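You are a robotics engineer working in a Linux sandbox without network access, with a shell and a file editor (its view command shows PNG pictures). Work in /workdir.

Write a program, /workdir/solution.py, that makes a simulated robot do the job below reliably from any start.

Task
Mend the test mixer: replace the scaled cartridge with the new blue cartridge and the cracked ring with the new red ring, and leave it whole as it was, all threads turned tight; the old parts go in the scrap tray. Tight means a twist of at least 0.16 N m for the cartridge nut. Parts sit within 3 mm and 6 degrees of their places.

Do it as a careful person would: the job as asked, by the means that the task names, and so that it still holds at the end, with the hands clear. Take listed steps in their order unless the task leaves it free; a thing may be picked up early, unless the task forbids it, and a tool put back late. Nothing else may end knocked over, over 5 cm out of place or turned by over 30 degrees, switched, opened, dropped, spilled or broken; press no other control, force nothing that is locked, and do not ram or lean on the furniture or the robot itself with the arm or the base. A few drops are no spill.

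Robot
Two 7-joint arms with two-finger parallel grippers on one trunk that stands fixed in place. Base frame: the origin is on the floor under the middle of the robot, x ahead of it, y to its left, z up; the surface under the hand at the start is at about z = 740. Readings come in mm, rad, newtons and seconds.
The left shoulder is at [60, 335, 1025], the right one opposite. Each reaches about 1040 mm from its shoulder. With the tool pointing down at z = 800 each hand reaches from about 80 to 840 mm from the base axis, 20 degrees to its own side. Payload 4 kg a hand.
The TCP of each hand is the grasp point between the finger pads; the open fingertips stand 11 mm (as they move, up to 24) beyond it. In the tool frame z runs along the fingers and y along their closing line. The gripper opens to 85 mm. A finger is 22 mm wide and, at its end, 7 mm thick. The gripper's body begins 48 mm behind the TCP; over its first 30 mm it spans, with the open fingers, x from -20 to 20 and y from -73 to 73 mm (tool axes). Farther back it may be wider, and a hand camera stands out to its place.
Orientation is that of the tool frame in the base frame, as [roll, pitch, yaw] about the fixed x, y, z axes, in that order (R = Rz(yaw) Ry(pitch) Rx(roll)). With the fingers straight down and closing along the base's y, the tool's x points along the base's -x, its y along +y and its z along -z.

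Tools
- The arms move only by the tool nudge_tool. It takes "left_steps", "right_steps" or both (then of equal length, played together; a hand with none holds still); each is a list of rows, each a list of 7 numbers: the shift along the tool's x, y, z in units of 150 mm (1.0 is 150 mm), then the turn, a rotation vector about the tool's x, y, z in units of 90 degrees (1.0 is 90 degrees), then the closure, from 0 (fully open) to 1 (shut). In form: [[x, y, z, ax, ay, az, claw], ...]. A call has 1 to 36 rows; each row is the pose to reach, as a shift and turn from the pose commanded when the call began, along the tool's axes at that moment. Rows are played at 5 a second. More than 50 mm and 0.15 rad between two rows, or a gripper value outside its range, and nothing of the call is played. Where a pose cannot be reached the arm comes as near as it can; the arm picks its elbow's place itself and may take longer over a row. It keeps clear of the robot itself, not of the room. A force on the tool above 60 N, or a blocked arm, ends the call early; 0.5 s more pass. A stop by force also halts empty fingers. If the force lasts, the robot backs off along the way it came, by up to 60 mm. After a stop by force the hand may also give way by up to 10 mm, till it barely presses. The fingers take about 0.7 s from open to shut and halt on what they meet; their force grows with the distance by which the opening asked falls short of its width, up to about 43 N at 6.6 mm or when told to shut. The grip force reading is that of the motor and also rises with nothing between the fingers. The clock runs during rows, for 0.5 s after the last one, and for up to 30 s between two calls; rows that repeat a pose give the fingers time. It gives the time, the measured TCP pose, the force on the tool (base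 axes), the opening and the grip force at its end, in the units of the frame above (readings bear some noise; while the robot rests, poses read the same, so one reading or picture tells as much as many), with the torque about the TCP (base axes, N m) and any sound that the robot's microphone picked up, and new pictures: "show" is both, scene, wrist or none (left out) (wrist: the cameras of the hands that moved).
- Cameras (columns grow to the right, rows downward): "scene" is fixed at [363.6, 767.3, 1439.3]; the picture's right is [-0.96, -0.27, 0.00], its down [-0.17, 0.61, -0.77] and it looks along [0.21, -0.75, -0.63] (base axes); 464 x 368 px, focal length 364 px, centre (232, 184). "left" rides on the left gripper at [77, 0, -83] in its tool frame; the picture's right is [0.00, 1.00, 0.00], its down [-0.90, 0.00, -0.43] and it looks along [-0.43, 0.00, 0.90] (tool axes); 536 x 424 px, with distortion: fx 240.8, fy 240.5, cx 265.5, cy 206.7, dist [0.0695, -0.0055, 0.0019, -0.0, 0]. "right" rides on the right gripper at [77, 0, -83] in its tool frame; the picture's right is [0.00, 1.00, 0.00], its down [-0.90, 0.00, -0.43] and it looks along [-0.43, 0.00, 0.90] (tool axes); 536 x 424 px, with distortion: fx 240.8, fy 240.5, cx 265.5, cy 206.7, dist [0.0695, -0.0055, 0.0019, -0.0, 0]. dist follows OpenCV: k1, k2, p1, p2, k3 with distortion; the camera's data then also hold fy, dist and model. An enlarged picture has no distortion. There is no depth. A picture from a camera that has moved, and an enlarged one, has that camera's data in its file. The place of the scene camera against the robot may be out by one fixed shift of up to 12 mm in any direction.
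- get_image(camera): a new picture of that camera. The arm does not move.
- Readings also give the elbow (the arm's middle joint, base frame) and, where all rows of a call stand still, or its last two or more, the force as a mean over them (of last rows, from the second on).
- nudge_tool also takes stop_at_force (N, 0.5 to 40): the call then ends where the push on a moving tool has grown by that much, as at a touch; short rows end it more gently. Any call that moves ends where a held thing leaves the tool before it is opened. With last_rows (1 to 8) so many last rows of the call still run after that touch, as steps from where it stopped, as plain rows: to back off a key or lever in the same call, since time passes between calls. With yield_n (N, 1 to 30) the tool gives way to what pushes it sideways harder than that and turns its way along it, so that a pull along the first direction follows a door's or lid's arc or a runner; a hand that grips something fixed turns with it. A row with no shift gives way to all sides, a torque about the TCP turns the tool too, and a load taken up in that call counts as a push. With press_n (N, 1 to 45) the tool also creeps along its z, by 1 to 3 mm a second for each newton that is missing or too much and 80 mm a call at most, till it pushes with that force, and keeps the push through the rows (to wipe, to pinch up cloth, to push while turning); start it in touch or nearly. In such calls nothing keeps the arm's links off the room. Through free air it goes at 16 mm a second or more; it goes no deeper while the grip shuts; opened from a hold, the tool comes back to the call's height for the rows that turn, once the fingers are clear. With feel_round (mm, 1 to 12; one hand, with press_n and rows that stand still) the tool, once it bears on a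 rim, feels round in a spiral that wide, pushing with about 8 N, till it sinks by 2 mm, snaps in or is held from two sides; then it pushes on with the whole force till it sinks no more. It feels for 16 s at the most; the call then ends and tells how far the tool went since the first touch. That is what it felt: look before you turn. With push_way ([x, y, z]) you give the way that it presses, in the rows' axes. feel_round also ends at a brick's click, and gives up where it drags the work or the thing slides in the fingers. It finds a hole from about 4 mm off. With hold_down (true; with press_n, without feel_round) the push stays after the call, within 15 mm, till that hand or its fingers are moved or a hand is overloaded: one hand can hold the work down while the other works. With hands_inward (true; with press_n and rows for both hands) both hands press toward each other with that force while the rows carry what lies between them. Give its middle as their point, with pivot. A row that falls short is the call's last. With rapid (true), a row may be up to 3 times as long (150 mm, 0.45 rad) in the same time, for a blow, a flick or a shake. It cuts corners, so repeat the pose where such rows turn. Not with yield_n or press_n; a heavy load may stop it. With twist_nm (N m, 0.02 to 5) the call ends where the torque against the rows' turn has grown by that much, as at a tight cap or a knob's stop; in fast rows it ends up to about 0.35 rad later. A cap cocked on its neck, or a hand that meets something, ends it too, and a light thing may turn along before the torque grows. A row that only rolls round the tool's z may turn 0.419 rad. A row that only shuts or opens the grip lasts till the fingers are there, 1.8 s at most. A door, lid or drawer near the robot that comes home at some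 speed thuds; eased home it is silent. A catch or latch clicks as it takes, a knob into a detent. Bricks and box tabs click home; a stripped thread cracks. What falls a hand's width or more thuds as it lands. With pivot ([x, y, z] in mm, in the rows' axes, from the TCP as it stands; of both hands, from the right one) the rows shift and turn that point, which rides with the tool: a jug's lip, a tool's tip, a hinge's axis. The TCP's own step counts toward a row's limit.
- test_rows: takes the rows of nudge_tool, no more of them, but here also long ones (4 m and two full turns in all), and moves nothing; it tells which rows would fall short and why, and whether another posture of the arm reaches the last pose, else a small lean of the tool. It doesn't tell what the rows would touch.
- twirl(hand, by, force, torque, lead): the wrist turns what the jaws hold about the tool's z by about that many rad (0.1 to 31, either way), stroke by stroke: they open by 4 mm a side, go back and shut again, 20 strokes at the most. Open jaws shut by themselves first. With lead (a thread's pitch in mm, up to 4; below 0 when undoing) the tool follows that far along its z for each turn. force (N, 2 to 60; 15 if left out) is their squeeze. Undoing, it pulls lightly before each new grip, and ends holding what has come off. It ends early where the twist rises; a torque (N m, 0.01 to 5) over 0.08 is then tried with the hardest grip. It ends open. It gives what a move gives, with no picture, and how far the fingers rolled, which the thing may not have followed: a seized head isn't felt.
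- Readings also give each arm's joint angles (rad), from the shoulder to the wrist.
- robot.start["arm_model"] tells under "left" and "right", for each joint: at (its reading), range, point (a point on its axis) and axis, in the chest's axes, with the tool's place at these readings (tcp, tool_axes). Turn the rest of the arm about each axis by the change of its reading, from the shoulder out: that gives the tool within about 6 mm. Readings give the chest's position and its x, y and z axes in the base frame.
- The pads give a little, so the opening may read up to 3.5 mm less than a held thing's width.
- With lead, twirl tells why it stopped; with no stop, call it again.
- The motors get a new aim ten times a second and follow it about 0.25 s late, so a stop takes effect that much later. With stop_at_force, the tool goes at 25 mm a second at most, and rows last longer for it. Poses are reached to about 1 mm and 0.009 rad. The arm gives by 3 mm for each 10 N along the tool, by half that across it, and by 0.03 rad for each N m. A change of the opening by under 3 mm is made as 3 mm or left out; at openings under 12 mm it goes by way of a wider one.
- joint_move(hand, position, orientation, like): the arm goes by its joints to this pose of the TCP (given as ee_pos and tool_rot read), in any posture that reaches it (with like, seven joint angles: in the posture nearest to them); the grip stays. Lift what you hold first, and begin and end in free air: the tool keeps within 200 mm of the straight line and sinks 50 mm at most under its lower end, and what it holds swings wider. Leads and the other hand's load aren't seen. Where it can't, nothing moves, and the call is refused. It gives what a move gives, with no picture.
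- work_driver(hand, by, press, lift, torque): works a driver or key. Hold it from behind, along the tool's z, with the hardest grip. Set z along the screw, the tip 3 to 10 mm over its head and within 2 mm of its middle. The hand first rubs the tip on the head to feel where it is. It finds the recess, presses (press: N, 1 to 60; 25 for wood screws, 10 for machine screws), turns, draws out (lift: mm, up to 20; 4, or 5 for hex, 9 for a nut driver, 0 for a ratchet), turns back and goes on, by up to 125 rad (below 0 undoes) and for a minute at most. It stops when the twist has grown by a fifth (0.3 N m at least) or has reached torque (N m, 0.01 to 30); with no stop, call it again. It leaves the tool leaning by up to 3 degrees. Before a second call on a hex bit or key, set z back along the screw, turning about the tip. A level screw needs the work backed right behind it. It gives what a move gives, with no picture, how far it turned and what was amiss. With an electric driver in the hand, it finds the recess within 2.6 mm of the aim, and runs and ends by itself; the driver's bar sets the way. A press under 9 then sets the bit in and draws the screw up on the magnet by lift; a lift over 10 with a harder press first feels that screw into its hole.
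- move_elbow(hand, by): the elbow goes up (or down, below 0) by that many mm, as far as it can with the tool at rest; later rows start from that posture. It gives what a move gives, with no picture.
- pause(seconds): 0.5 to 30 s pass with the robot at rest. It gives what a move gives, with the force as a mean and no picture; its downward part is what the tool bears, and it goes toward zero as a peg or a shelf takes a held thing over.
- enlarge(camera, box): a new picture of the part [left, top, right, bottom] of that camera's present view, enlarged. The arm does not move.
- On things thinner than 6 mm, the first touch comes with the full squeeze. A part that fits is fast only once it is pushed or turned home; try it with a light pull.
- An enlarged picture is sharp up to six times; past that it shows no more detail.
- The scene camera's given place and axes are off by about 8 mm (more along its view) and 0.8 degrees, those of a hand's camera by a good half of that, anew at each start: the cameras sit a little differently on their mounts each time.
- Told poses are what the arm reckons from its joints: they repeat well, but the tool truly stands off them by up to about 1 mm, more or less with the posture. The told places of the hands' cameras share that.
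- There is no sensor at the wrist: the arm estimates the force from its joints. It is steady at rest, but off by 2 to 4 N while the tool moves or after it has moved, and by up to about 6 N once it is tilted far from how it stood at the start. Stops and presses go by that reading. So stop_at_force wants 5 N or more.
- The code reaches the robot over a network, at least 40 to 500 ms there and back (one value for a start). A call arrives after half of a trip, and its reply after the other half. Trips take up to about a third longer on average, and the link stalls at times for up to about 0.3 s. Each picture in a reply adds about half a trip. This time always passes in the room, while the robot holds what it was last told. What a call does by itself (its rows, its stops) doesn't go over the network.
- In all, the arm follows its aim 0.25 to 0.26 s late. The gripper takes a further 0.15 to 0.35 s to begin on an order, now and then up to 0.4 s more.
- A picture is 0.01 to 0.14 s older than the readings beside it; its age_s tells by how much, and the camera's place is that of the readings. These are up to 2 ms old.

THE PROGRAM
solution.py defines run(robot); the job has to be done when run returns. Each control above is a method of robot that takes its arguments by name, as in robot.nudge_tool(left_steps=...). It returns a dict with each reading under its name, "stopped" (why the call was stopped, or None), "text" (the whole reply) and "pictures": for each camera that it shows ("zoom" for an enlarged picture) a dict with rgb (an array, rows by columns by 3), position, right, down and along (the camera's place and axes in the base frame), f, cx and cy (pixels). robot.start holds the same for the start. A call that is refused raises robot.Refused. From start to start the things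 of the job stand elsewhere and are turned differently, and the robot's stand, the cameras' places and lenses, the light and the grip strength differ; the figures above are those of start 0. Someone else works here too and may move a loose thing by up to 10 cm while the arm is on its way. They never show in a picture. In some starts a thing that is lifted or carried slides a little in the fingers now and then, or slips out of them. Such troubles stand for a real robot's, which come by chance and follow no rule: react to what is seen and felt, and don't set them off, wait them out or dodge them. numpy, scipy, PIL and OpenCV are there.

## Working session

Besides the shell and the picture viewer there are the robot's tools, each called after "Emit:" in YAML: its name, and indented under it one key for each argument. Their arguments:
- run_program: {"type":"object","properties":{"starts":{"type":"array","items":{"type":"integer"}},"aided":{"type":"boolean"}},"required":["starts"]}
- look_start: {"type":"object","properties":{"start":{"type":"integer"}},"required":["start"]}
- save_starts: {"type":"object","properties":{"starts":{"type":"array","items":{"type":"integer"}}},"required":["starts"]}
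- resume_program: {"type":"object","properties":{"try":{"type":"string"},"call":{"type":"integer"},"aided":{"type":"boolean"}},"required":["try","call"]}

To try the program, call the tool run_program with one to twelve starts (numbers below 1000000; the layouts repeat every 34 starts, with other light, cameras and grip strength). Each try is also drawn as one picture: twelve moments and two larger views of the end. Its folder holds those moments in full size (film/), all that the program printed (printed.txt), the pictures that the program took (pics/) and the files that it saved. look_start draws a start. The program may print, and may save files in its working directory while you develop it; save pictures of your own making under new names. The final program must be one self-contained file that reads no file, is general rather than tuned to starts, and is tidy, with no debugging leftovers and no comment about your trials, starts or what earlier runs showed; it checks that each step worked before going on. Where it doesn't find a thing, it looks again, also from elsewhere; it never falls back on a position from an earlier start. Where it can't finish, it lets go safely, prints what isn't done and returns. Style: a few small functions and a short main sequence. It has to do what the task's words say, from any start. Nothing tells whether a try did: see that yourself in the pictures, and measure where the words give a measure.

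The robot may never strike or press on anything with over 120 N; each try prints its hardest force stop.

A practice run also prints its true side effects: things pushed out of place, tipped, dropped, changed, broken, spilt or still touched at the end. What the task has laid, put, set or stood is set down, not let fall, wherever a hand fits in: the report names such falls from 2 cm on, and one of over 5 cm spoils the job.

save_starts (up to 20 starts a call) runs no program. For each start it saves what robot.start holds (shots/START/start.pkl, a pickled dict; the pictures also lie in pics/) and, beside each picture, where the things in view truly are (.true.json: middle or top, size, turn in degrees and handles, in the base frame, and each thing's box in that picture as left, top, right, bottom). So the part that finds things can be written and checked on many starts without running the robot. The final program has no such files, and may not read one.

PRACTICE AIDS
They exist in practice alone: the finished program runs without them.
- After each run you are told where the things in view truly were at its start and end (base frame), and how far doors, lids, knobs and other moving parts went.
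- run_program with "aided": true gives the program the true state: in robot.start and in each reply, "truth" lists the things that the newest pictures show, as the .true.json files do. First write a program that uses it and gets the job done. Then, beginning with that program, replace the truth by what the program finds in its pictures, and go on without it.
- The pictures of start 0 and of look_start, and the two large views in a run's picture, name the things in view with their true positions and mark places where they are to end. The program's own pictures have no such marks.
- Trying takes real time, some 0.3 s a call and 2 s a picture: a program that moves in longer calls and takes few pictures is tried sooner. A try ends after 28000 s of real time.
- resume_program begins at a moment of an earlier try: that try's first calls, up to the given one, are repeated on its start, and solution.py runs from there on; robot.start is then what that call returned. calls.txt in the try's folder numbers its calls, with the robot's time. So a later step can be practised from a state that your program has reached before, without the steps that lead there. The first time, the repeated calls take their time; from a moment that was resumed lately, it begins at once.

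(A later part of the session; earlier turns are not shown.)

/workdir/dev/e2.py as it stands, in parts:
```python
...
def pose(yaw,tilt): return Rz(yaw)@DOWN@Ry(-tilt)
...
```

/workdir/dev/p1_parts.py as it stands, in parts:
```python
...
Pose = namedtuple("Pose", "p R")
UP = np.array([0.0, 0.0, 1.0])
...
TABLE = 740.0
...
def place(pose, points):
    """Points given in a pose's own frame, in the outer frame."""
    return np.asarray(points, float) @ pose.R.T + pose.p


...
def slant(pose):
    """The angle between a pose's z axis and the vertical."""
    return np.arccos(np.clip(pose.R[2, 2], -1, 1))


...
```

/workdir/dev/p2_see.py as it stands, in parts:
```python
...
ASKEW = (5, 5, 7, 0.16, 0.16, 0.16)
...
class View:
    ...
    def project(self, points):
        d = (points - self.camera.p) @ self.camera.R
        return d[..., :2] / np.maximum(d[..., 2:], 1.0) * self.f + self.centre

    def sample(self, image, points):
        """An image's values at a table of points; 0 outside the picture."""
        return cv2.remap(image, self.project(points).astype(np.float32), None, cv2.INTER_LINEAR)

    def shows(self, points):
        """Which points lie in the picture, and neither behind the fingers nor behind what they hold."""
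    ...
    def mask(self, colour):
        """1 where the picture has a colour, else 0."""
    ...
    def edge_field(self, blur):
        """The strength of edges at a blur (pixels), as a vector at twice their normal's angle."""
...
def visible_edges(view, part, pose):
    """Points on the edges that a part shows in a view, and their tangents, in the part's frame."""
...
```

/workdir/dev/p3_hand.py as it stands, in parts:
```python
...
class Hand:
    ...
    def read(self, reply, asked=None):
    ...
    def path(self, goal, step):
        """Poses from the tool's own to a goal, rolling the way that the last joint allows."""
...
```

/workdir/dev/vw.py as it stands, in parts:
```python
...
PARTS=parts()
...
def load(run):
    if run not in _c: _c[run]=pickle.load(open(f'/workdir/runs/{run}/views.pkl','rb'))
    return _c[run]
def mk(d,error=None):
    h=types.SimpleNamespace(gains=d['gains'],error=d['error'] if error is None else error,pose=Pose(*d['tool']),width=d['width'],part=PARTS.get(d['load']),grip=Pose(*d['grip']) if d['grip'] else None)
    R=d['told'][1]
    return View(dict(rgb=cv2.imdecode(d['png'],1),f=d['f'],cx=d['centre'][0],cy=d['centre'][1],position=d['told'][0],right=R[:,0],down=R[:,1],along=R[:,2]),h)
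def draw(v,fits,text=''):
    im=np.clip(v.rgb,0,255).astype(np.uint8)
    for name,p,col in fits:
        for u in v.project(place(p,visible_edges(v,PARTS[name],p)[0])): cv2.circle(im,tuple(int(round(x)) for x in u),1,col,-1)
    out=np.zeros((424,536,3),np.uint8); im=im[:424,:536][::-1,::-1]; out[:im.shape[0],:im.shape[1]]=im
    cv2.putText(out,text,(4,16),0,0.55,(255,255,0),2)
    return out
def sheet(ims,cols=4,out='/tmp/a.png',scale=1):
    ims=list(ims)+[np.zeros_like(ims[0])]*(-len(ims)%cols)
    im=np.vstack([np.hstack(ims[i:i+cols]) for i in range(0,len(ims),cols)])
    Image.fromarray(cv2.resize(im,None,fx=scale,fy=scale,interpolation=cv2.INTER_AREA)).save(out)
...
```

View /tmp/a.png

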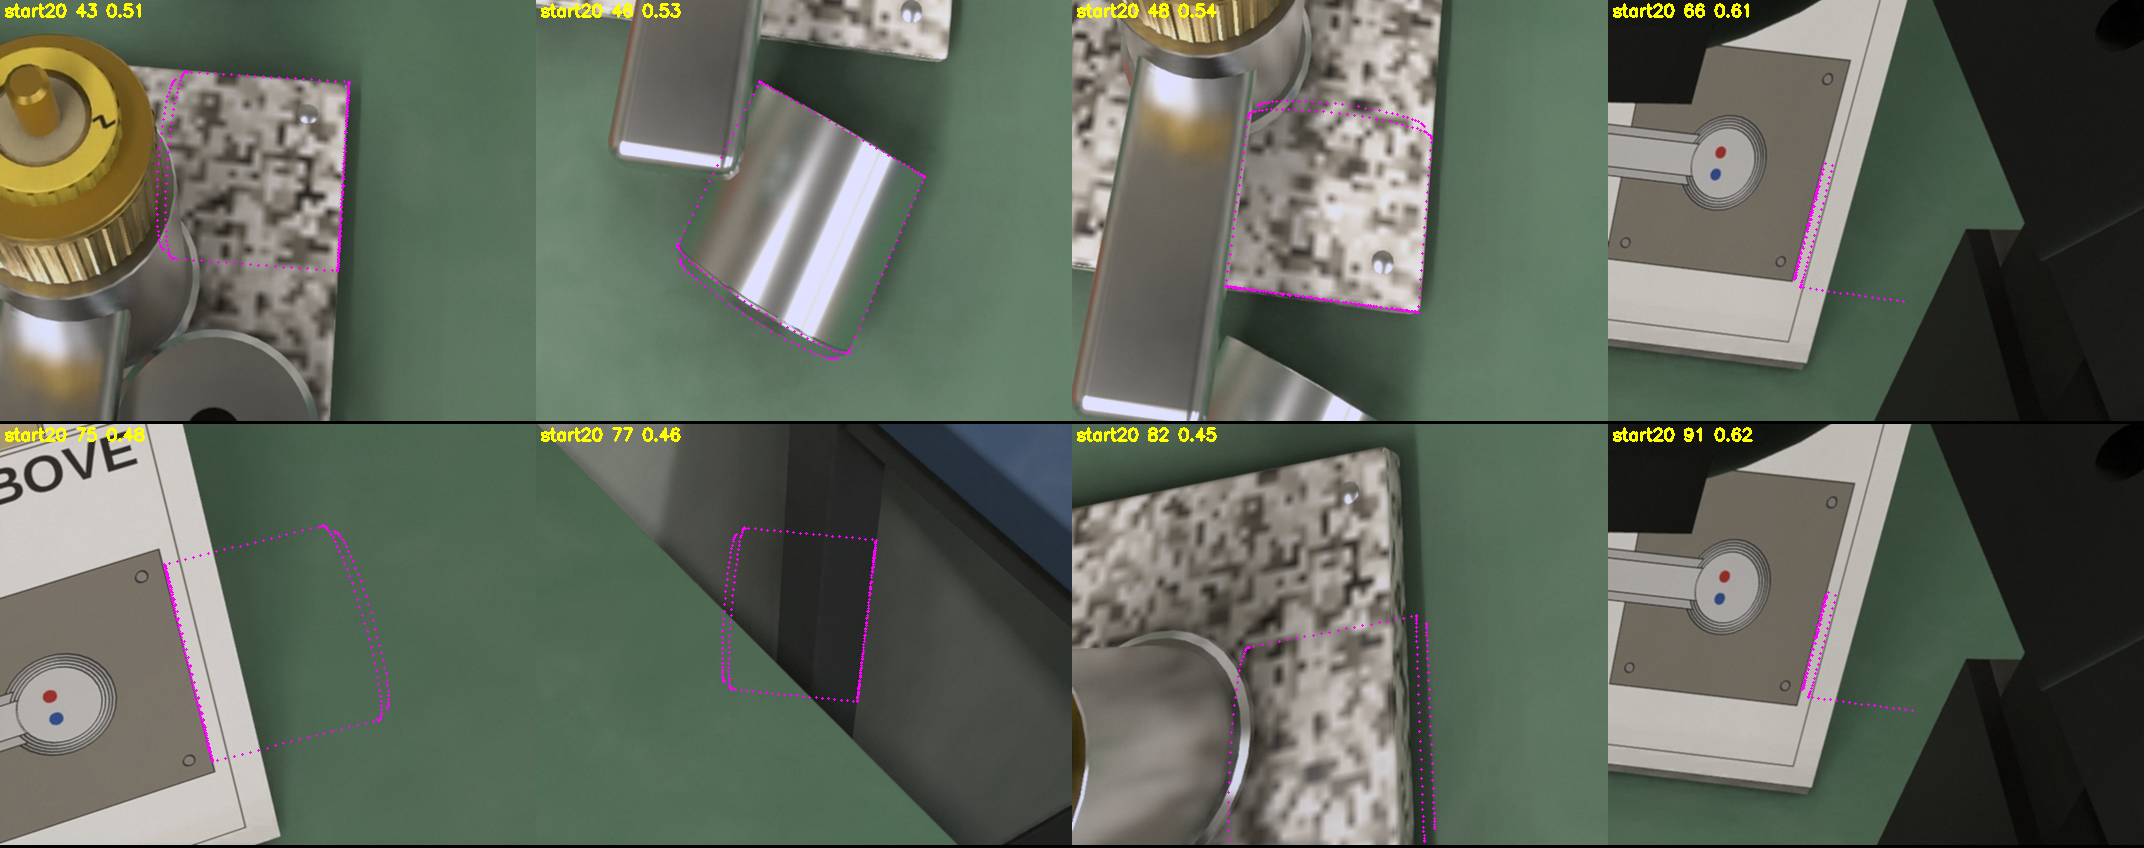

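```bash
mkdir -p /tmp/w && cd /workdir && cat > /tmp/w/coll.py <<'EOF'
import sys,os,glob
sys.argv=['x']
exec(open('/workdir/dev/vw.py').read().split("if __name__")[0])
NAMES = {"lever": "mixer lever", "shroud": "tap shroud","nut with its ring":"cartridge nut"}
rows=[]
for run in sorted(os.listdir('/workdir/runs')):
    if run[:3] not in ('021','022','023','024','025','026','027','029','030'): continue
    if not os.path.exists(f'/workdir/runs/{run}/views.pkl'): continue
    vs=pickle.load(open(f'/workdir/runs/{run}/views.pkl','rb'))
    for d in vs:
        for f in d['fits']:
            t=d['truth'].get(NAMES.get(f['name'],f['name']))
            if not t or f['score']<0.3: continue
            part=PARTS[f['name']]; p=Pose(*f['pose'])
            c=place(p,UP*part.height/2)
            if f['name']=='lever': c=place(p,[34.5,0,12])
            if f['name']=='nut with its ring': c=place(p,[0,0,18])
            err=np.linalg.norm((c-np.array(t['centre']))[:2])
            kind='held' if d['load']==f['name'] else 'search' if tuple(f['spread'])[:2]==(3,3) else 'askew' if tuple(f['spread'])==ASKEW else 'near'
            rows.append(dict(run=run,n=d['n'],name=f['name'],score=f['score'],err=err,tilt=slant(p),ttilt=t['tilt'],kind=kind,d={k:v for k,v in d.items() if k not in('truth','fits')},f=f))
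pickle.dump(rows,open('/tmp/w/rows.pkl','wb'))
import collections
print(len(rows)); 
for k,v in sorted(collections.Counter((r['name'],0.5<r['tilt']<2.5,r['err']<10) for r in rows).items()): print(k,v)
EOF
python3 /tmp/w/coll.py; ls -la /tmp/w; free -g
```

```text
3022
('blue cartridge', np.False_, np.False_) 2
('blue cartridge', np.False_, np.True_) 450
('blue cartridge', np.True_, np.False_) 13
('blue cartridge', np.True_, np.True_) 207
('cartridge nut', np.False_, np.False_) 5
('cartridge nut', np.False_, np.True_) 371
('cartridge nut', np.True_, np.False_) 2
('cartridge nut', np.True_, np.True_) 21
('cracked ring', np.False_, np.True_) 174
('lever', np.False_, np.False_) 5
('lever', np.False_, np.True_) 406
('lever', np.True_, np.True_) 7
('nut with its ring', np.False_, np.True_) 4
('red ring', np.False_, np.False_) 3
('red ring', np.False_, np.True_) 222
('scaled cartridge', np.False_, np.False_) 2
('scaled cartridge', np.False_, np.True_) 175
('scaled cartridge', np.True_, np.False_) 5
('scaled cartridge', np.True_, np.True_) 34
('scrap tray', np.False_, np.False_) 8
('scrap tray', np.False_, np.True_) 257
('shroud', np.False_, np.False_) 3
('shroud', np.False_, np.True_) 373
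('shroud', np.True_, np.False_) 234
('shroud', np.True_, np.True_) 39
total 823556
drwxr-xr-x 2 agent agent      4096 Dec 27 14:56 .
drwxrwxrwt 5 root  root       4096 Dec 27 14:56 ..
-rw-r--r-- 1 agent agent      1444 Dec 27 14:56 coll.py
-rw-r--r-- 1 agent agent 843304605 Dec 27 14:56 rows.pkl
               total        used        free      shared  buff/cache   available
Mem:               3           0           1           0           2           3
Swap:              0           0           0
```

```bash
cd /workdir && cat > /tmp/w/pp.py <<'EOF'
import sys,os,glob
sys.argv=['x']
exec(open('/workdir/dev/vw.py').read().split("if __name__")[0])
rows=pickle.load(open('/tmp/w/rows.pkl','rb'))
out=[]
for r in rows:
    v=mk(r['d']); part=PARTS[r['name']]; pose=Pose(*r['f']['pose'])
    pts,tan=visible_edges(v,part,pose)
    if len(pts)<40: continue
    sh=v.shows; v.shows=lambda p: np.ones(len(p),bool); nall=len(visible_edges(v,part,pose)[0]); v.shows=sh
    px=v.project(place(pose,pts)); along=v.project(place(pose,pts+0.1*tan))-px
    dbl=2*np.arctan2(along[:,0],-along[:,1])
    s=v.f/np.linalg.norm(v.camera.p-place(pose,UP*part.pinch))
    e=v.sample(v.edge_field(0.2*s),place(pose,pts)[None])[0]
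    sc=e[:,0]*np.cos(dbl)+e[:,1]*np.sin(dbl)
    patch=place(pose,part.patch)
    g=v.sample(v.mask('green'),patch[None])[0][v.shows(patch)]
    out.append({**{k:x for k,x in r.items() if k not in('d','f')},'mm':px/s,'len':np.linalg.norm(along,axis=1)/s/0.1,'dbl':dbl,'sc':sc,'nall':nall,'green':g.mean() if len(g) else 1,'p':pose.p})
pickle.dump(out,open('/tmp/w/pp.pkl','wb'))
EOF
time python3 /tmp/w/pp.py
cat > /tmp/w/an.py <<'EOF'
import pickle,numpy as np,collections
np.set_printoptions(suppress=True,precision=2,linewidth=200)
R=pickle.load(open('/tmp/w/pp.pkl','rb'))
def crowd(r,rad):
    d=np.linalg.norm(r['mm'][:,None]-r['mm'][None],axis=-1)
    return 1/np.maximum(1-d/rad,0).sum(1)
def dirw(r):
    return 1/(np.exp(3*(np.cos(r['dbl'][:,None]-r['dbl'][None])-1)).sum(1))
M={'plain':lambda r:r['sc'].mean(),
 'crowd2.5':lambda r:np.average(r['sc'],weights=crowd(r,2.5)),
 'crowd5':lambda r:np.average(r['sc'],weights=crowd(r,5)),
 'dir':lambda r:np.average(r['sc'],weights=dirw(r)),
 'crowd2.5vis':lambda r:np.average(r['sc'],weights=crowd(r,2.5))*min(1,len(r['sc'])/r['nall']/0.7),
 }
G=collections.defaultdict(list)
for r in R:
    G[(r['name'],'lying' if 0.5<r['tilt']<2.5 else 'up','held' if r['kind']=='held' else '', 'TRUE' if r['err']<10 else 'false')].append([m(r) for m in M.values()])
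print(list(M))
for k,v in sorted(G.items()):
    v=np.array(v); q=[2,10,50] if k[-1]=='TRUE' else [50,90,100]
    print('%-45s %4d '%(' '.join(k),len(v)),*[np.percentile(v[:,i],q) for i in range(len(M))])
EOF
python3 /tmp/w/an.py
```

```text
['plain', 'crowd2.5', 'crowd5', 'dir', 'crowd2.5vis']
blue cartridge lying  TRUE                     148  [0.46 0.51 0.57] [0.42 0.62 0.67] [0.44 0.62 0.66] [0.42 0.46 0.53] [0.39 0.61 0.67]
blue cartridge lying  false                     13  [0.37 0.57 0.6 ] [0.4  0.56 0.61] [0.41 0.55 0.61] [0.36 0.59 0.63] [0.36 0.47 0.61]
blue cartridge lying held TRUE                  58  [0.52 0.53 0.6 ] [0.59 0.61 0.69] [0.6  0.61 0.69] [0.5  0.51 0.56] [0.59 0.61 0.69]
blue cartridge up  TRUE                        358  [0.56 0.69 0.72] [0.61 0.68 0.72] [0.63 0.69 0.72] [0.56 0.68 0.71] [0.6  0.68 0.72]
blue cartridge up  false                         2  [0.31 0.32 0.33] [0.29 0.29 0.3 ] [0.29 0.3  0.3 ] [0.32 0.35 0.36] [0.29 0.29 0.3 ]
blue cartridge up held TRUE                     92  [0.54 0.58 0.68] [0.61 0.65 0.7 ] [0.61 0.63 0.7 ] [0.49 0.55 0.68] [0.61 0.65 0.7 ]
cartridge nut lying  TRUE                       17  [0.62 0.65 0.7 ] [0.63 0.71 0.76] [0.63 0.71 0.75] [0.6  0.61 0.64] [0.63 0.71 0.76]
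cartridge nut lying  false                       2  [0.39 0.4  0.4 ] [0.27 0.36 0.38] [0.28 0.38 0.41] [0.29 0.37 0.39] [0.27 0.36 0.38]
cartridge nut lying held TRUE                    4  [0.67 0.68 0.71] [0.65 0.67 0.71] [0.65 0.66 0.71] [0.65 0.66 0.7 ] [0.65 0.67 0.71]
cartridge nut up  TRUE                         289  [0.47 0.52 0.63] [0.47 0.53 0.64] [0.47 0.53 0.64] [0.47 0.52 0.63] [0.47 0.53 0.64]
cartridge nut up  false                          5  [0.39 0.56 0.65] [0.26 0.45 0.55] [0.25 0.45 0.55] [0.32 0.51 0.6 ] [0.26 0.41 0.48]
cartridge nut up held TRUE                      82  [0.69 0.72 0.76] [0.71 0.74 0.77] [0.71 0.74 0.77] [0.69 0.72 0.75] [0.71 0.74 0.77]
cracked ring up  TRUE                          133  [0.7  0.74 0.81] [0.7  0.75 0.82] [0.7  0.76 0.83] [0.7  0.74 0.81] [0.7  0.75 0.82]
cracked ring up held TRUE                       41  [0.68 0.68 0.72] [0.68 0.69 0.72] [0.68 0.69 0.72] [0.64 0.65 0.69] [0.68 0.69 0.72]
lever lying held TRUE                            7  [0.59 0.6  0.67] [0.66 0.66 0.67] [0.63 0.64 0.66] [0.52 0.52 0.58] [0.66 0.66 0.67]
lever up  TRUE                                 318  [0.64 0.67 0.71] [0.61 0.66 0.71] [0.62 0.65 0.71] [0.63 0.67 0.72] [0.59 0.65 0.71]
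lever up  false                                  5  [0.52 0.74 0.76] [0.56 0.76 0.76] [0.57 0.76 0.76] [0.44 0.74 0.76] [0.42 0.76 0.76]
lever up held TRUE                              88  [0.59 0.67 0.73] [0.62 0.67 0.73] [0.61 0.66 0.72] [0.57 0.67 0.73] [0.62 0.67 0.73]
nut with its ring up  TRUE                       4  [0.59 0.59 0.6 ] [0.59 0.59 0.61] [0.59 0.59 0.61] [0.59 0.59 0.6 ] [0.59 0.59 0.61]
red ring up  TRUE                              182  [0.67 0.69 0.82] [0.67 0.7  0.83] [0.67 0.7  0.83] [0.67 0.69 0.82] [0.66 0.7  0.83]
red ring up  false                               3  [0.85 0.85 0.85] [0.85 0.85 0.85] [0.85 0.85 0.85] [0.84 0.84 0.84] [0.74 0.82 0.84]
red ring up held TRUE                           40  [0.7  0.72 0.77] [0.72 0.74 0.77] [0.72 0.73 0.77] [0.68 0.69 0.74] [0.72 0.74 0.77]
scaled cartridge lying  TRUE                    31  [0.47 0.5  0.55] [0.55 0.57 0.62] [0.54 0.56 0.61] [0.42 0.43 0.53] [0.55 0.57 0.62]
scaled cartridge lying  false                    5  [0.31 0.37 0.42] [0.34 0.42 0.46] [0.35 0.42 0.46] [0.27 0.33 0.38] [0.34 0.42 0.46]
scaled cartridge lying held TRUE                 3  [0.48 0.48 0.5 ] [0.58 0.58 0.59] [0.58 0.58 0.59] [0.46 0.47 0.47] [0.58 0.58 0.59]
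scaled cartridge up  TRUE                      133  [0.61 0.64 0.67] [0.6  0.63 0.66] [0.59 0.62 0.66] [0.61 0.64 0.67] [0.6  0.63 0.66]
scaled cartridge up  false                       2  [0.38 0.41 0.42] [0.37 0.39 0.39] [0.39 0.41 0.41] [0.39 0.41 0.41] [0.37 0.39 0.39]
scaled cartridge up held TRUE                   42  [0.57 0.6  0.65] [0.59 0.61 0.65] [0.59 0.61 0.66] [0.56 0.59 0.64] [0.59 0.61 0.65]
scrap tray up  TRUE                            257  [0.53 0.58 0.66] [0.54 0.58 0.67] [0.53 0.58 0.67] [0.53 0.57 0.66] [0.39 0.45 0.67]
scrap tray up  false                             8  [0.56 0.61 0.62] [0.57 0.63 0.64] [0.57 0.62 0.63] [0.56 0.61 0.62] [0.57 0.63 0.64]
shroud lying  TRUE                              32  [0.41 0.5  0.56] [0.44 0.5  0.6 ] [0.43 0.5  0.6 ] [0.33 0.43 0.51] [0.44 0.5  0.6 ]
shroud lying  false                            234  [0.5  0.62 0.75] [0.36 0.52 0.7 ] [0.36 0.52 0.67] [0.33 0.48 0.67] [0.36 0.5  0.67]
shroud lying held TRUE                           7  [0.52 0.53 0.58] [0.53 0.55 0.59] [0.54 0.56 0.59] [0.51 0.52 0.57] [0.53 0.55 0.59]
shroud up  TRUE                                275  [0.54 0.57 0.63] [0.54 0.57 0.64] [0.53 0.56 0.63] [0.54 0.57 0.64] [0.54 0.57 0.64]
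shroud up  false                                 3  [0.33 0.53 0.58] [0.28 0.46 0.51] [0.26 0.47 0.52] [0.3  0.52 0.58] [0.28 0.35 0.37]
shroud up held TRUE                             98  [0.62 0.66 0.71] [0.62 0.66 0.72] [0.62 0.66 0.71] [0.62 0.66 0.71] [0.62 0.66 0.72]
real	1m24.447s
user	1m23.189s
sys	0m1.235s
```

```bash
cd /workdir && cat >> /tmp/w/an.py <<'EOF'
print()
F=[(M['crowd2.5'](r),r) for r in R if r['err']>=10]
F.sort(key=lambda x:-x[0])
for s,r in F[:70]: print('%.2f plain %.2f'%(s,r['sc'].mean()),r['run'],r['n'],r['name'],r['kind'],'err %.0f tilt %.2f vis %.2f green %.2f'%(r['err'],r['tilt'],len(r['sc'])/r['nall'],r['green']),r['p'])
print()
T=[(M['crowd2.5'](r),r) for r in R if r['err']<10 and r['name']=='shroud' and 0.5<r['tilt']<2.5]
T.sort(key=lambda x:x[0])
for s,r in T: print('%.2f plain %.2f'%(s,r['sc'].mean()),r['run'],r['n'],r['name'],r['kind'],'err %.0f tilt %.2f vis %.2f green %.2f'%(r['err'],r['tilt'],len(r['sc'])/r['nall'],r['green']),r['p'])
EOF
python3 /tmp/w/an.py | tail -112
```

```text
shroud up held TRUE                             98  [0.62 0.66 0.71] [0.62 0.66 0.72] [0.62 0.66 0.71] [0.62 0.66 0.71] [0.62 0.66 0.72]

0.85 plain 0.85 025_start14 20 red ring search err 12 tilt 0.00 vis 0.61 green 0.00 [ 719.96 -347.08  741.16]
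0.85 plain 0.85 022_start37 18 red ring search err 13 tilt 0.00 vis 0.69 green 0.00 [ 604.14 -296.42  740.18]
0.85 plain 0.85 027_start14 20 red ring search err 14 tilt 0.00 vis 0.57 green 0.00 [ 718.72 -345.19  743.26]
0.76 plain 0.72 027_start13 27 lever near err 12 tilt 3.14 vis 1.00 green 0.96 [440.83 240.25 763.32]
0.75 plain 0.76 026_start4 2 lever search err 12 tilt 0.01 vis 1.00 green 0.00 [642.13 -53.5  897.49]
0.70 plain 0.66 030_start20 418 shroud search err 157 tilt 1.57 vis 0.44 green 0.00 [703.9  -35.64 783.55]
0.67 plain 0.75 030_start20 173 shroud search err 91 tilt 1.46 vis 0.72 green 0.00 [596.66 -75.99 778.73]
0.66 plain 0.75 030_start20 271 shroud search err 92 tilt 1.47 vis 0.71 green 0.00 [596.91 -76.07 779.45]
0.66 plain 0.75 030_start20 187 shroud search err 92 tilt 1.47 vis 0.72 green 0.00 [596.76 -75.97 777.67]
0.64 plain 0.62 021_start33 17 scrap tray search err 35 tilt 0.09 vis 0.77 green 0.20 [692.41 312.27 757.26]
0.63 plain 0.73 030_start20 158 shroud search err 532 tilt 1.65 vis 0.59 green 0.00 [ 855.16 -452.97  773.17]
0.63 plain 0.62 030_start20 202 shroud search err 91 tilt 1.47 vis 0.58 green 0.00 [596.41 -75.87 777.96]
0.62 plain 0.60 021_start12 17 scrap tray search err 24 tilt 0.17 vis 1.00 green 0.00 [681.73 203.29 759.74]
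0.61 plain 0.60 027_start7 126 blue cartridge search err 144 tilt 1.93 vis 1.00 green 0.00 [723.57 -79.02 766.49]
0.61 plain 0.60 030_start20 216 shroud search err 179 tilt 1.57 vis 0.86 green 0.00 [659.06 -49.46 787.54]
0.60 plain 0.60 030_start20 218 shroud search err 179 tilt 1.57 vis 0.86 green 0.00 [659.03 -49.42 786.97]
0.60 plain 0.72 030_start20 111 shroud search err 534 tilt 1.65 vis 0.54 green 0.00 [ 857.2  -453.81  775.13]
0.59 plain 0.72 030_start20 66 shroud search err 532 tilt 1.65 vis 0.56 green 0.00 [ 854.95 -453.45  770.16]
0.59 plain 0.56 030_start20 270 shroud search err 179 tilt 1.57 vis 0.93 green 0.00 [658.73 -50.88 787.81]
0.59 plain 0.57 022_start41 18 scrap tray search err 19 tilt 0.24 vis 1.00 green 0.14 [702.75 267.62 747.09]
0.58 plain 0.57 027_start7 17 scrap tray search err 21 tilt 0.23 vis 1.00 green 0.13 [701.37 264.19 748.02]
0.58 plain 0.60 030_start20 396 shroud search err 391 tilt 1.52 vis 0.74 green 0.00 [ 859.68 -245.63  777.54]
0.58 plain 0.56 030_start20 272 shroud search err 178 tilt 1.57 vis 0.93 green 0.00 [658.68 -50.84 787.56]
0.58 plain 0.58 029_start117 21 blue cartridge search err 14 tilt 1.57 vis 0.34 green 0.00 [ 753.17 -171.02  756.93]
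0.57 plain 0.55 030_start20 186 shroud search err 179 tilt 1.57 vis 0.95 green 0.00 [659.07 -50.9  786.84]
0.57 plain 0.63 030_start0 51 shroud search err 69 tilt 1.53 vis 1.00 green 0.00 [576.8  -17.35 779.47]
0.57 plain 0.54 030_start20 172 shroud search err 179 tilt 1.57 vis 0.93 green 0.00 [658.71 -51.01 788.01]
0.57 plain 0.55 030_start20 188 shroud search err 179 tilt 1.57 vis 0.95 green 0.00 [659.06 -50.97 787.16]
0.57 plain 0.71 030_start20 136 shroud search err 538 tilt 1.66 vis 0.51 green 0.00 [ 861.97 -455.49  771.41]
0.57 plain 0.54 030_start20 174 shroud search err 178 tilt 1.57 vis 0.96 green 0.00 [658.72 -50.81 786.69]
0.56 plain 0.70 030_start20 91 shroud search err 538 tilt 1.65 vis 0.51 green 0.00 [ 861.92 -455.31  771.48]
0.56 plain 0.52 030_start9 90 shroud search err 81 tilt 1.50 vis 1.00 green 0.00 [577.21 -66.97 775.96]
0.56 plain 0.56 021_start27 16 scrap tray search err 41 tilt 0.03 vis 0.73 green 0.39 [608.97 383.38 758.08]
0.56 plain 0.52 030_start11 53 lever search err 707 tilt 3.14 vis 0.23 green 0.00 [ 598.53 -806.9   767.32]
0.56 plain 0.52 030_start20 201 shroud search err 178 tilt 1.57 vis 1.00 green 0.00 [658.68 -50.8  787.22]
0.55 plain 0.53 030_start20 203 shroud search err 178 tilt 1.57 vis 1.00 green 0.00 [658.67 -50.69 786.92]
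0.55 plain 0.65 027_start14 70 cartridge nut search err 1427 tilt 0.17 vis 0.61 green 0.00 [630.07 -46.97 839.19]
0.53 plain 0.53 021_start12 18 scrap tray search err 27 tilt 0.18 vis 0.99 green 0.12 [681.73 199.62 756.29]
0.53 plain 0.52 027_start0 17 scrap tray search err 20 tilt 0.01 vis 0.80 green 0.13 [598.56 334.08 742.85]
0.53 plain 0.49 030_start20 277 shroud search err 175 tilt 1.57 vis 1.00 green 0.00 [655.58 -44.31 785.6 ]
0.52 plain 0.61 030_start20 48 shroud search err 73 tilt 1.50 vis 1.00 green 0.00 [553.31 -41.15 785.  ]
0.52 plain 0.57 030_start3 74 shroud search err 273 tilt 1.33 vis 0.49 green 0.00 [ 807.67 -133.87  763.19]
0.52 plain 0.54 030_start20 256 shroud search err 25 tilt 1.71 vis 1.00 green 0.29 [527.58 -74.39 754.45]
0.52 plain 0.53 030_start20 275 shroud search err 24 tilt 1.57 vis 1.00 green 0.33 [529.96 -64.12 767.3 ]
0.52 plain 0.51 022_start34 17 scrap tray search err 21 tilt 0.00 vis 0.79 green 0.07 [597.42 332.82 742.25]
0.51 plain 0.58 030_start13 45 shroud search err 124 tilt 0.22 vis 0.51 green 0.00 [631.18  -0.78 856.18]
0.51 plain 0.54 030_start3 70 shroud search err 404 tilt 1.78 vis 1.00 green 0.00 [ 918.55 -126.61  774.62]
0.50 plain 0.58 030_start20 296 shroud search err 17 tilt 1.32 vis 0.84 green 0.96 [503.6  -41.09 739.5 ]
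0.50 plain 0.60 030_start20 178 shroud search err 59 tilt 1.64 vis 1.00 green 0.33 [565.48 -69.   772.12]
0.50 plain 0.58 030_start20 193 shroud search err 59 tilt 1.64 vis 1.00 green 0.38 [564.84 -69.19 767.89]
0.50 plain 0.47 030_start11 104 lever search err 679 tilt 2.82 vis 0.32 green 0.05 [ 636.27 -803.42  763.98]
0.50 plain 0.65 030_start20 406 shroud search err 153 tilt 1.41 vis 0.85 green 0.00 [676.01 -78.48 775.98]
0.49 plain 0.61 030_start3 87 shroud search err 143 tilt 0.92 vis 1.00 green 1.00 [ 611.66 -153.95  893.51]
0.49 plain 0.49 030_start20 276 shroud search err 179 tilt 1.52 vis 1.00 green 0.00 [656.21   3.95 792.01]
0.49 plain 0.51 030_start3 92 shroud search err 144 tilt 0.91 vis 1.00 green 1.00 [ 614.26 -152.66  885.67]
0.49 plain 0.54 030_start20 442 blue cartridge search err 799 tilt 0.69 vis 0.30 green 0.00 [ 645.1  -772.35  746.65]
0.49 plain 0.50 030_start3 62 shroud search err 109 tilt 0.91 vis 1.00 green 1.00 [ 612.91 -152.22  887.76]
0.48 plain 0.46 030_start16 54 blue cartridge search err 30 tilt 1.57 vis 0.98 green 0.00 [557.3  -41.06 758.98]
0.48 plain 0.57 030_start20 208 shroud search err 60 tilt 1.64 vis 1.00 green 0.33 [565.84 -69.31 769.38]
0.47 plain 0.48 027_start19 76 shroud search err 57 tilt 1.50 vis 0.67 green 0.00 [703.8  -77.78 782.17]
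0.47 plain 0.48 030_start20 322 shroud search err 170 tilt 1.77 vis 1.00 green 0.00 [666.41 -40.56 784.34]
0.47 plain 0.65 030_start20 374 shroud search err 529 tilt 1.57 vis 0.76 green 0.00 [ 151.37 -462.93  767.33]
0.46 plain 0.65 030_start20 375 shroud search err 529 tilt 1.57 vis 0.76 green 0.00 [ 152.31 -462.93  768.14]
0.46 plain 0.57 030_start20 330 shroud search err 201 tilt 1.76 vis 1.00 green 0.00 [662.05  55.39 802.97]
0.46 plain 0.47 030_start20 332 shroud search err 173 tilt 1.78 vis 1.00 green 0.00 [660.02   0.69 796.84]
0.46 plain 0.64 030_start20 389 shroud search err 529 tilt 1.57 vis 0.75 green 0.00 [ 150.72 -462.53  767.07]
0.46 plain 0.49 030_start20 331 shroud search err 183 tilt 1.77 vis 1.00 green 0.00 [660.93  21.88 800.05]
0.46 plain 0.65 030_start20 335 shroud search err 529 tilt 1.57 vis 0.77 green 0.00 [ 151.44 -462.64  767.15]
0.46 plain 0.53 030_start20 260 shroud search err 196 tilt 1.59 vis 1.00 green 0.00 [661.37  42.02 803.86]
0.46 plain 0.41 030_start3 46 shroud search err 150 tilt 1.66 vis 1.00 green 0.00 [ 666.03 -222.74  772.96]

0.39 plain 0.32 030_start20 51 shroud search err 10 tilt 1.57 vis 1.00 green 0.00 [521.5   -1.29 766.48]
0.47 plain 0.50 030_start20 305 shroud search err 5 tilt 1.57 vis 1.00 green 0.12 [550.25 -62.62 768.42]
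0.49 plain 0.52 030_start3 59 shroud search err 1 tilt 1.56 vis 1.00 green 0.16 [ 529.49 -121.13  765.29]
0.49 plain 0.46 030_start13 54 shroud near err 1 tilt 1.57 vis 1.00 green 0.52 [ 441.56 -191.83  766.35]
0.52 plain 0.47 030_start13 52 shroud near err 1 tilt 1.57 vis 1.00 green 0.49 [385.57 -17.51 766.61]
0.53 plain 0.58 027_start1 35 shroud held err 2 tilt 1.66 vis 1.00 green 0.12 [388.72 140.99 838.78]
0.53 plain 0.51 030_start20 415 shroud search err 3 tilt 1.57 vis 1.00 green 0.58 [545.15 -67.64 764.88]
0.54 plain 0.53 030_start20 46 shroud search err 3 tilt 1.57 vis 1.00 green 0.00 [531.23 -40.65 767.95]
0.54 plain 0.53 030_start20 47 shroud search err 3 tilt 1.57 vis 1.00 green 0.00 [531.31 -40.6  768.4 ]
0.56 plain 0.51 027_start1 37 shroud near err 1 tilt 1.57 vis 1.00 green 0.00 [392.49 136.68 768.46]
0.56 plain 0.52 030_start13 53 shroud held err 1 tilt 1.56 vis 0.97 green 0.71 [ 442.91 -189.61  837.76]
0.58 plain 0.53 030_start13 47 shroud held err 0 tilt 1.57 vis 0.95 green 0.66 [403.94 143.46 841.  ]
0.58 plain 0.52 030_start3 96 shroud near err 2 tilt 1.61 vis 1.00 green 0.00 [ 547.16 -433.64  767.31]
0.59 plain 0.59 030_start3 41 shroud held err 1 tilt 1.57 vis 0.86 green 0.00 [ 526.21 -204.54  840.24]
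0.59 plain 0.56 030_start13 51 shroud near err 1 tilt 1.57 vis 1.00 green 0.50 [385.46 -18.24 767.82]
0.59 plain 0.57 030_start13 50 shroud held err 1 tilt 1.56 vis 0.95 green 0.60 [384.65 -22.41 839.54]
0.59 plain 0.54 030_start20 383 shroud search err 5 tilt 1.57 vis 0.80 green 0.00 [502.22 -55.87 768.06]
0.60 plain 0.61 030_start3 90 shroud search err 1 tilt 1.56 vis 1.00 green 0.00 [513.27 -52.37 765.66]
0.60 plain 0.54 030_start20 370 shroud search err 5 tilt 1.57 vis 0.79 green 0.00 [501.8  -56.15 768.11]
0.60 plain 0.55 030_start13 48 shroud near err 1 tilt 1.57 vis 1.00 green 0.50 [405.31 141.23 768.16]
0.60 plain 0.54 027_start2 31 shroud near err 1 tilt 1.57 vis 1.00 green 0.00 [404.22 -39.06 768.08]
0.60 plain 0.62 030_start3 95 shroud near err 1 tilt 1.56 vis 1.00 green 0.00 [ 546.35 -435.65  767.01]
0.60 plain 0.55 030_start20 344 shroud search err 5 tilt 1.57 vis 0.81 green 0.00 [502.05 -56.09 767.6 ]
0.61 plain 0.60 030_start3 80 shroud search err 3 tilt 1.56 vis 1.00 green 0.12 [ 531.4  -122.21  765.1 ]
0.61 plain 0.62 030_start3 89 shroud search err 1 tilt 1.55 vis 1.00 green 0.00 [513.46 -52.47 765.04]
0.61 plain 0.56 030_start20 357 shroud search err 5 tilt 1.57 vis 0.82 green 0.00 [502.03 -56.08 767.89]
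0.61 plain 0.56 030_start13 49 shroud near err 1 tilt 1.57 vis 1.00 green 0.50 [405.32 141.24 768.18]
0.61 plain 0.61 030_start3 81 shroud search err 3 tilt 1.56 vis 1.00 green 0.12 [ 531.39 -122.25  765.04]
0.62 plain 0.57 030_start20 310 shroud search err 5 tilt 1.57 vis 0.82 green 0.00 [501.92 -56.26 767.82]
0.62 plain 0.70 030_start20 295 shroud search err 2 tilt 1.57 vis 0.84 green 0.00 [532.99 -44.33 766.87]
0.63 plain 0.62 030_start13 42 shroud search err 2 tilt 1.56 vis 1.00 green 0.00 [725.16  -7.47 766.06]
0.63 plain 0.60 030_start13 46 shroud near err 1 tilt 1.57 vis 0.95 green 0.50 [724.93  -6.54 768.19]
0.64 plain 0.66 030_start3 94 shroud held err 2 tilt 1.58 vis 0.96 green 0.00 [ 545.09 -436.26  838.65]
0.64 plain 0.61 030_start13 55 shroud near err 1 tilt 1.56 vis 1.00 green 1.00 [ 441.98 -192.57  767.42]
0.64 plain 0.58 030_start3 42 shroud near err 1 tilt 1.58 vis 1.00 green 0.00 [ 522.89 -205.27  768.24]
0.68 plain 0.67 027_start2 30 shroud near err 1 tilt 1.57 vis 1.00 green 0.18 [404.26 -39.88 768.76]
0.69 plain 0.66 027_start1 36 shroud near err 1 tilt 1.56 vis 1.00 green 0.07 [391.79 134.6  768.31]
0.70 plain 0.69 030_start3 93 shroud near err 1 tilt 1.55 vis 1.00 green 0.00 [512.38 -52.85 766.88]
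0.76 plain 0.76 027_start2 29 shroud held err 1 tilt 1.68 vis 0.96 green 0.00 [404.76 -35.4  841.13]
```

```bash
cd /workdir && python3 dev/vw.py 030_start20 418 173 216 396 030_start0 51 030_start9 90 027_start7 126 030_start3 74
```

```text
(no output)
```

View /tmp/a.png

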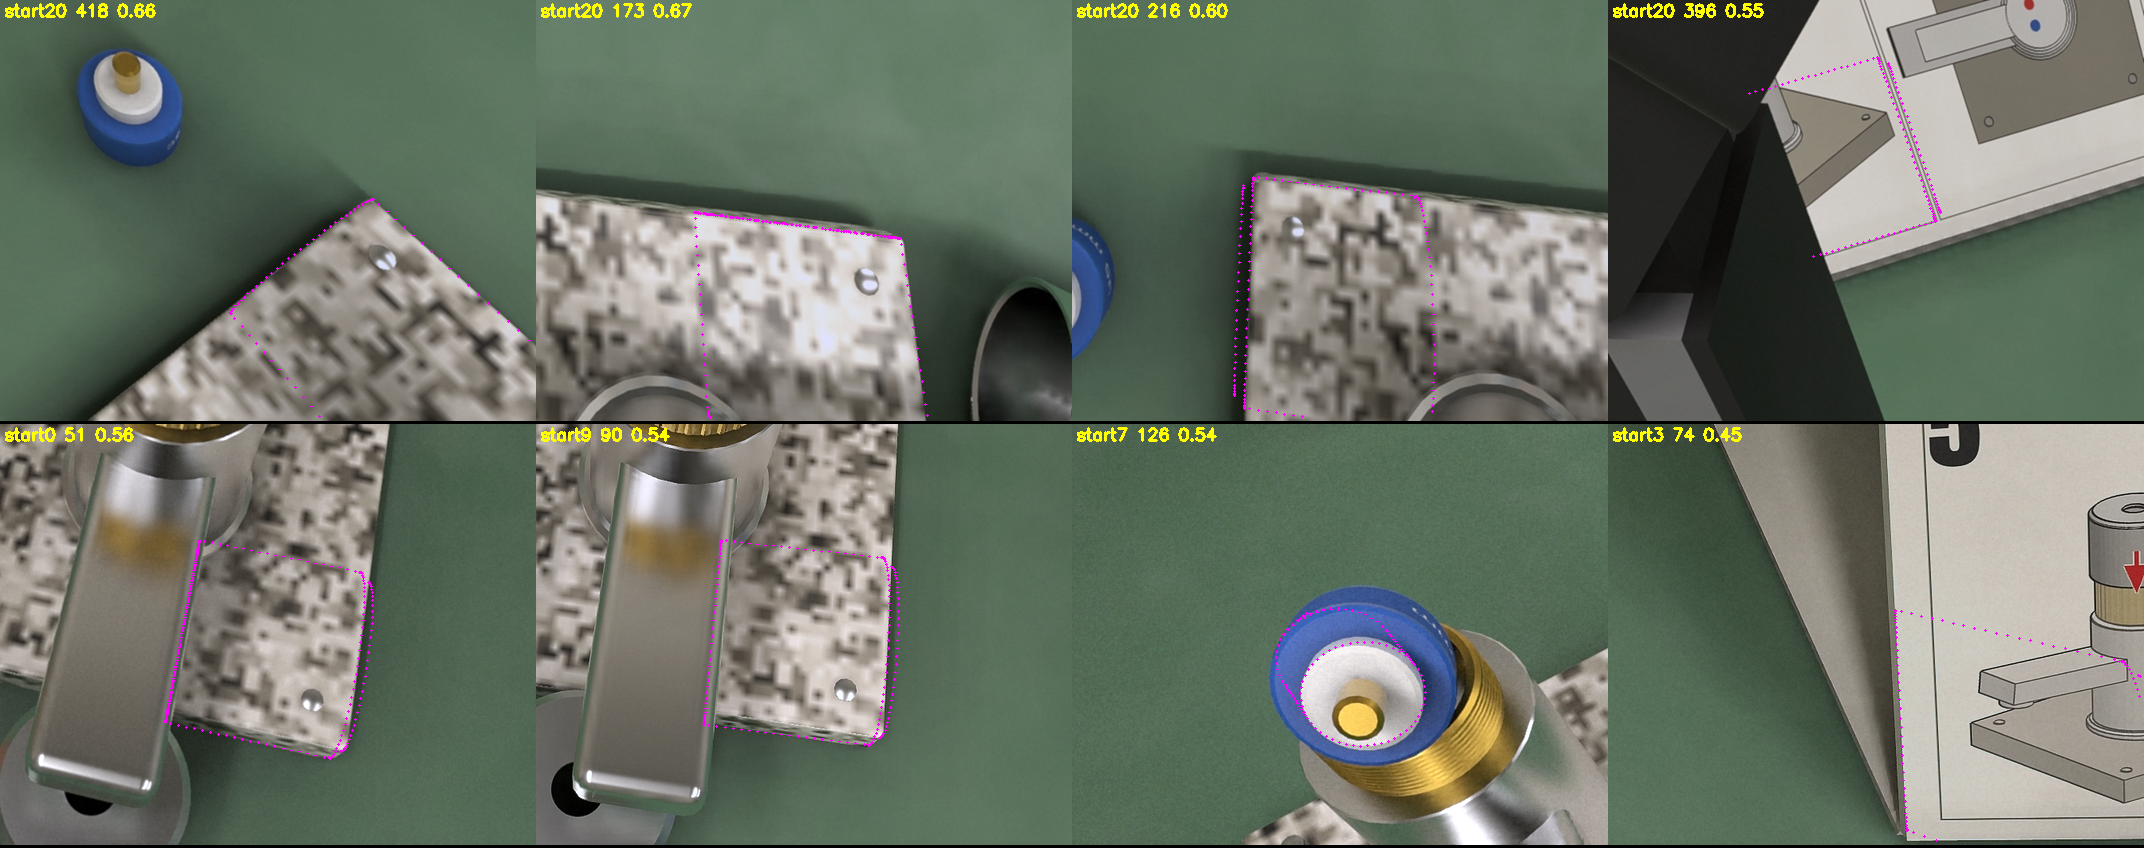

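```bash
cd /workdir && cat > /tmp/w/sp.py <<'EOF'
import sys,os,glob
sys.argv=['x']
exec(open('/workdir/dev/vw.py').read().split("if __name__")[0])
def speckle(v):
    scale=v.f*-v.camera.R[2,2]/(v.camera.p[2]-TABLE)
    e=v.edge_field(0.4*scale)
    e=cv2.GaussianBlur(np.dstack([e,np.linalg.norm(e,axis=2)]),(0,0),5*scale)
    return e[...,2]-np.linalg.norm(e[...,:2],axis=2),scale
ims=[]
for run,ns in [('030_start20',[41,45,50,173,46,42,295,396]),('030_start3',[58,59,94,41]),('030_start13',[41,42,47,54])]:
    for n in ns:
        v=mk(load(run)[n-1]); s,sc=speckle(v)
        im=np.clip(v.rgb,0,255).astype(np.uint8)
        for t,col in ((0.2,(0,0,255)),(0.3,(255,0,255)),(0.4,(255,0,0))):
            c,_=cv2.findContours((s>t).astype(np.uint8),cv2.RETR_LIST,cv2.CHAIN_APPROX_NONE); cv2.drawContours(im,c,-1,col,1)
        v.rgb=im.astype(np.float32); ims.append(draw(v,[],f'{run} {n} {sc:.1f}'))
sheet(ims,4,scale=0.9)
EOF
python3 /tmp/w/sp.py
```

```text
(no output)
```

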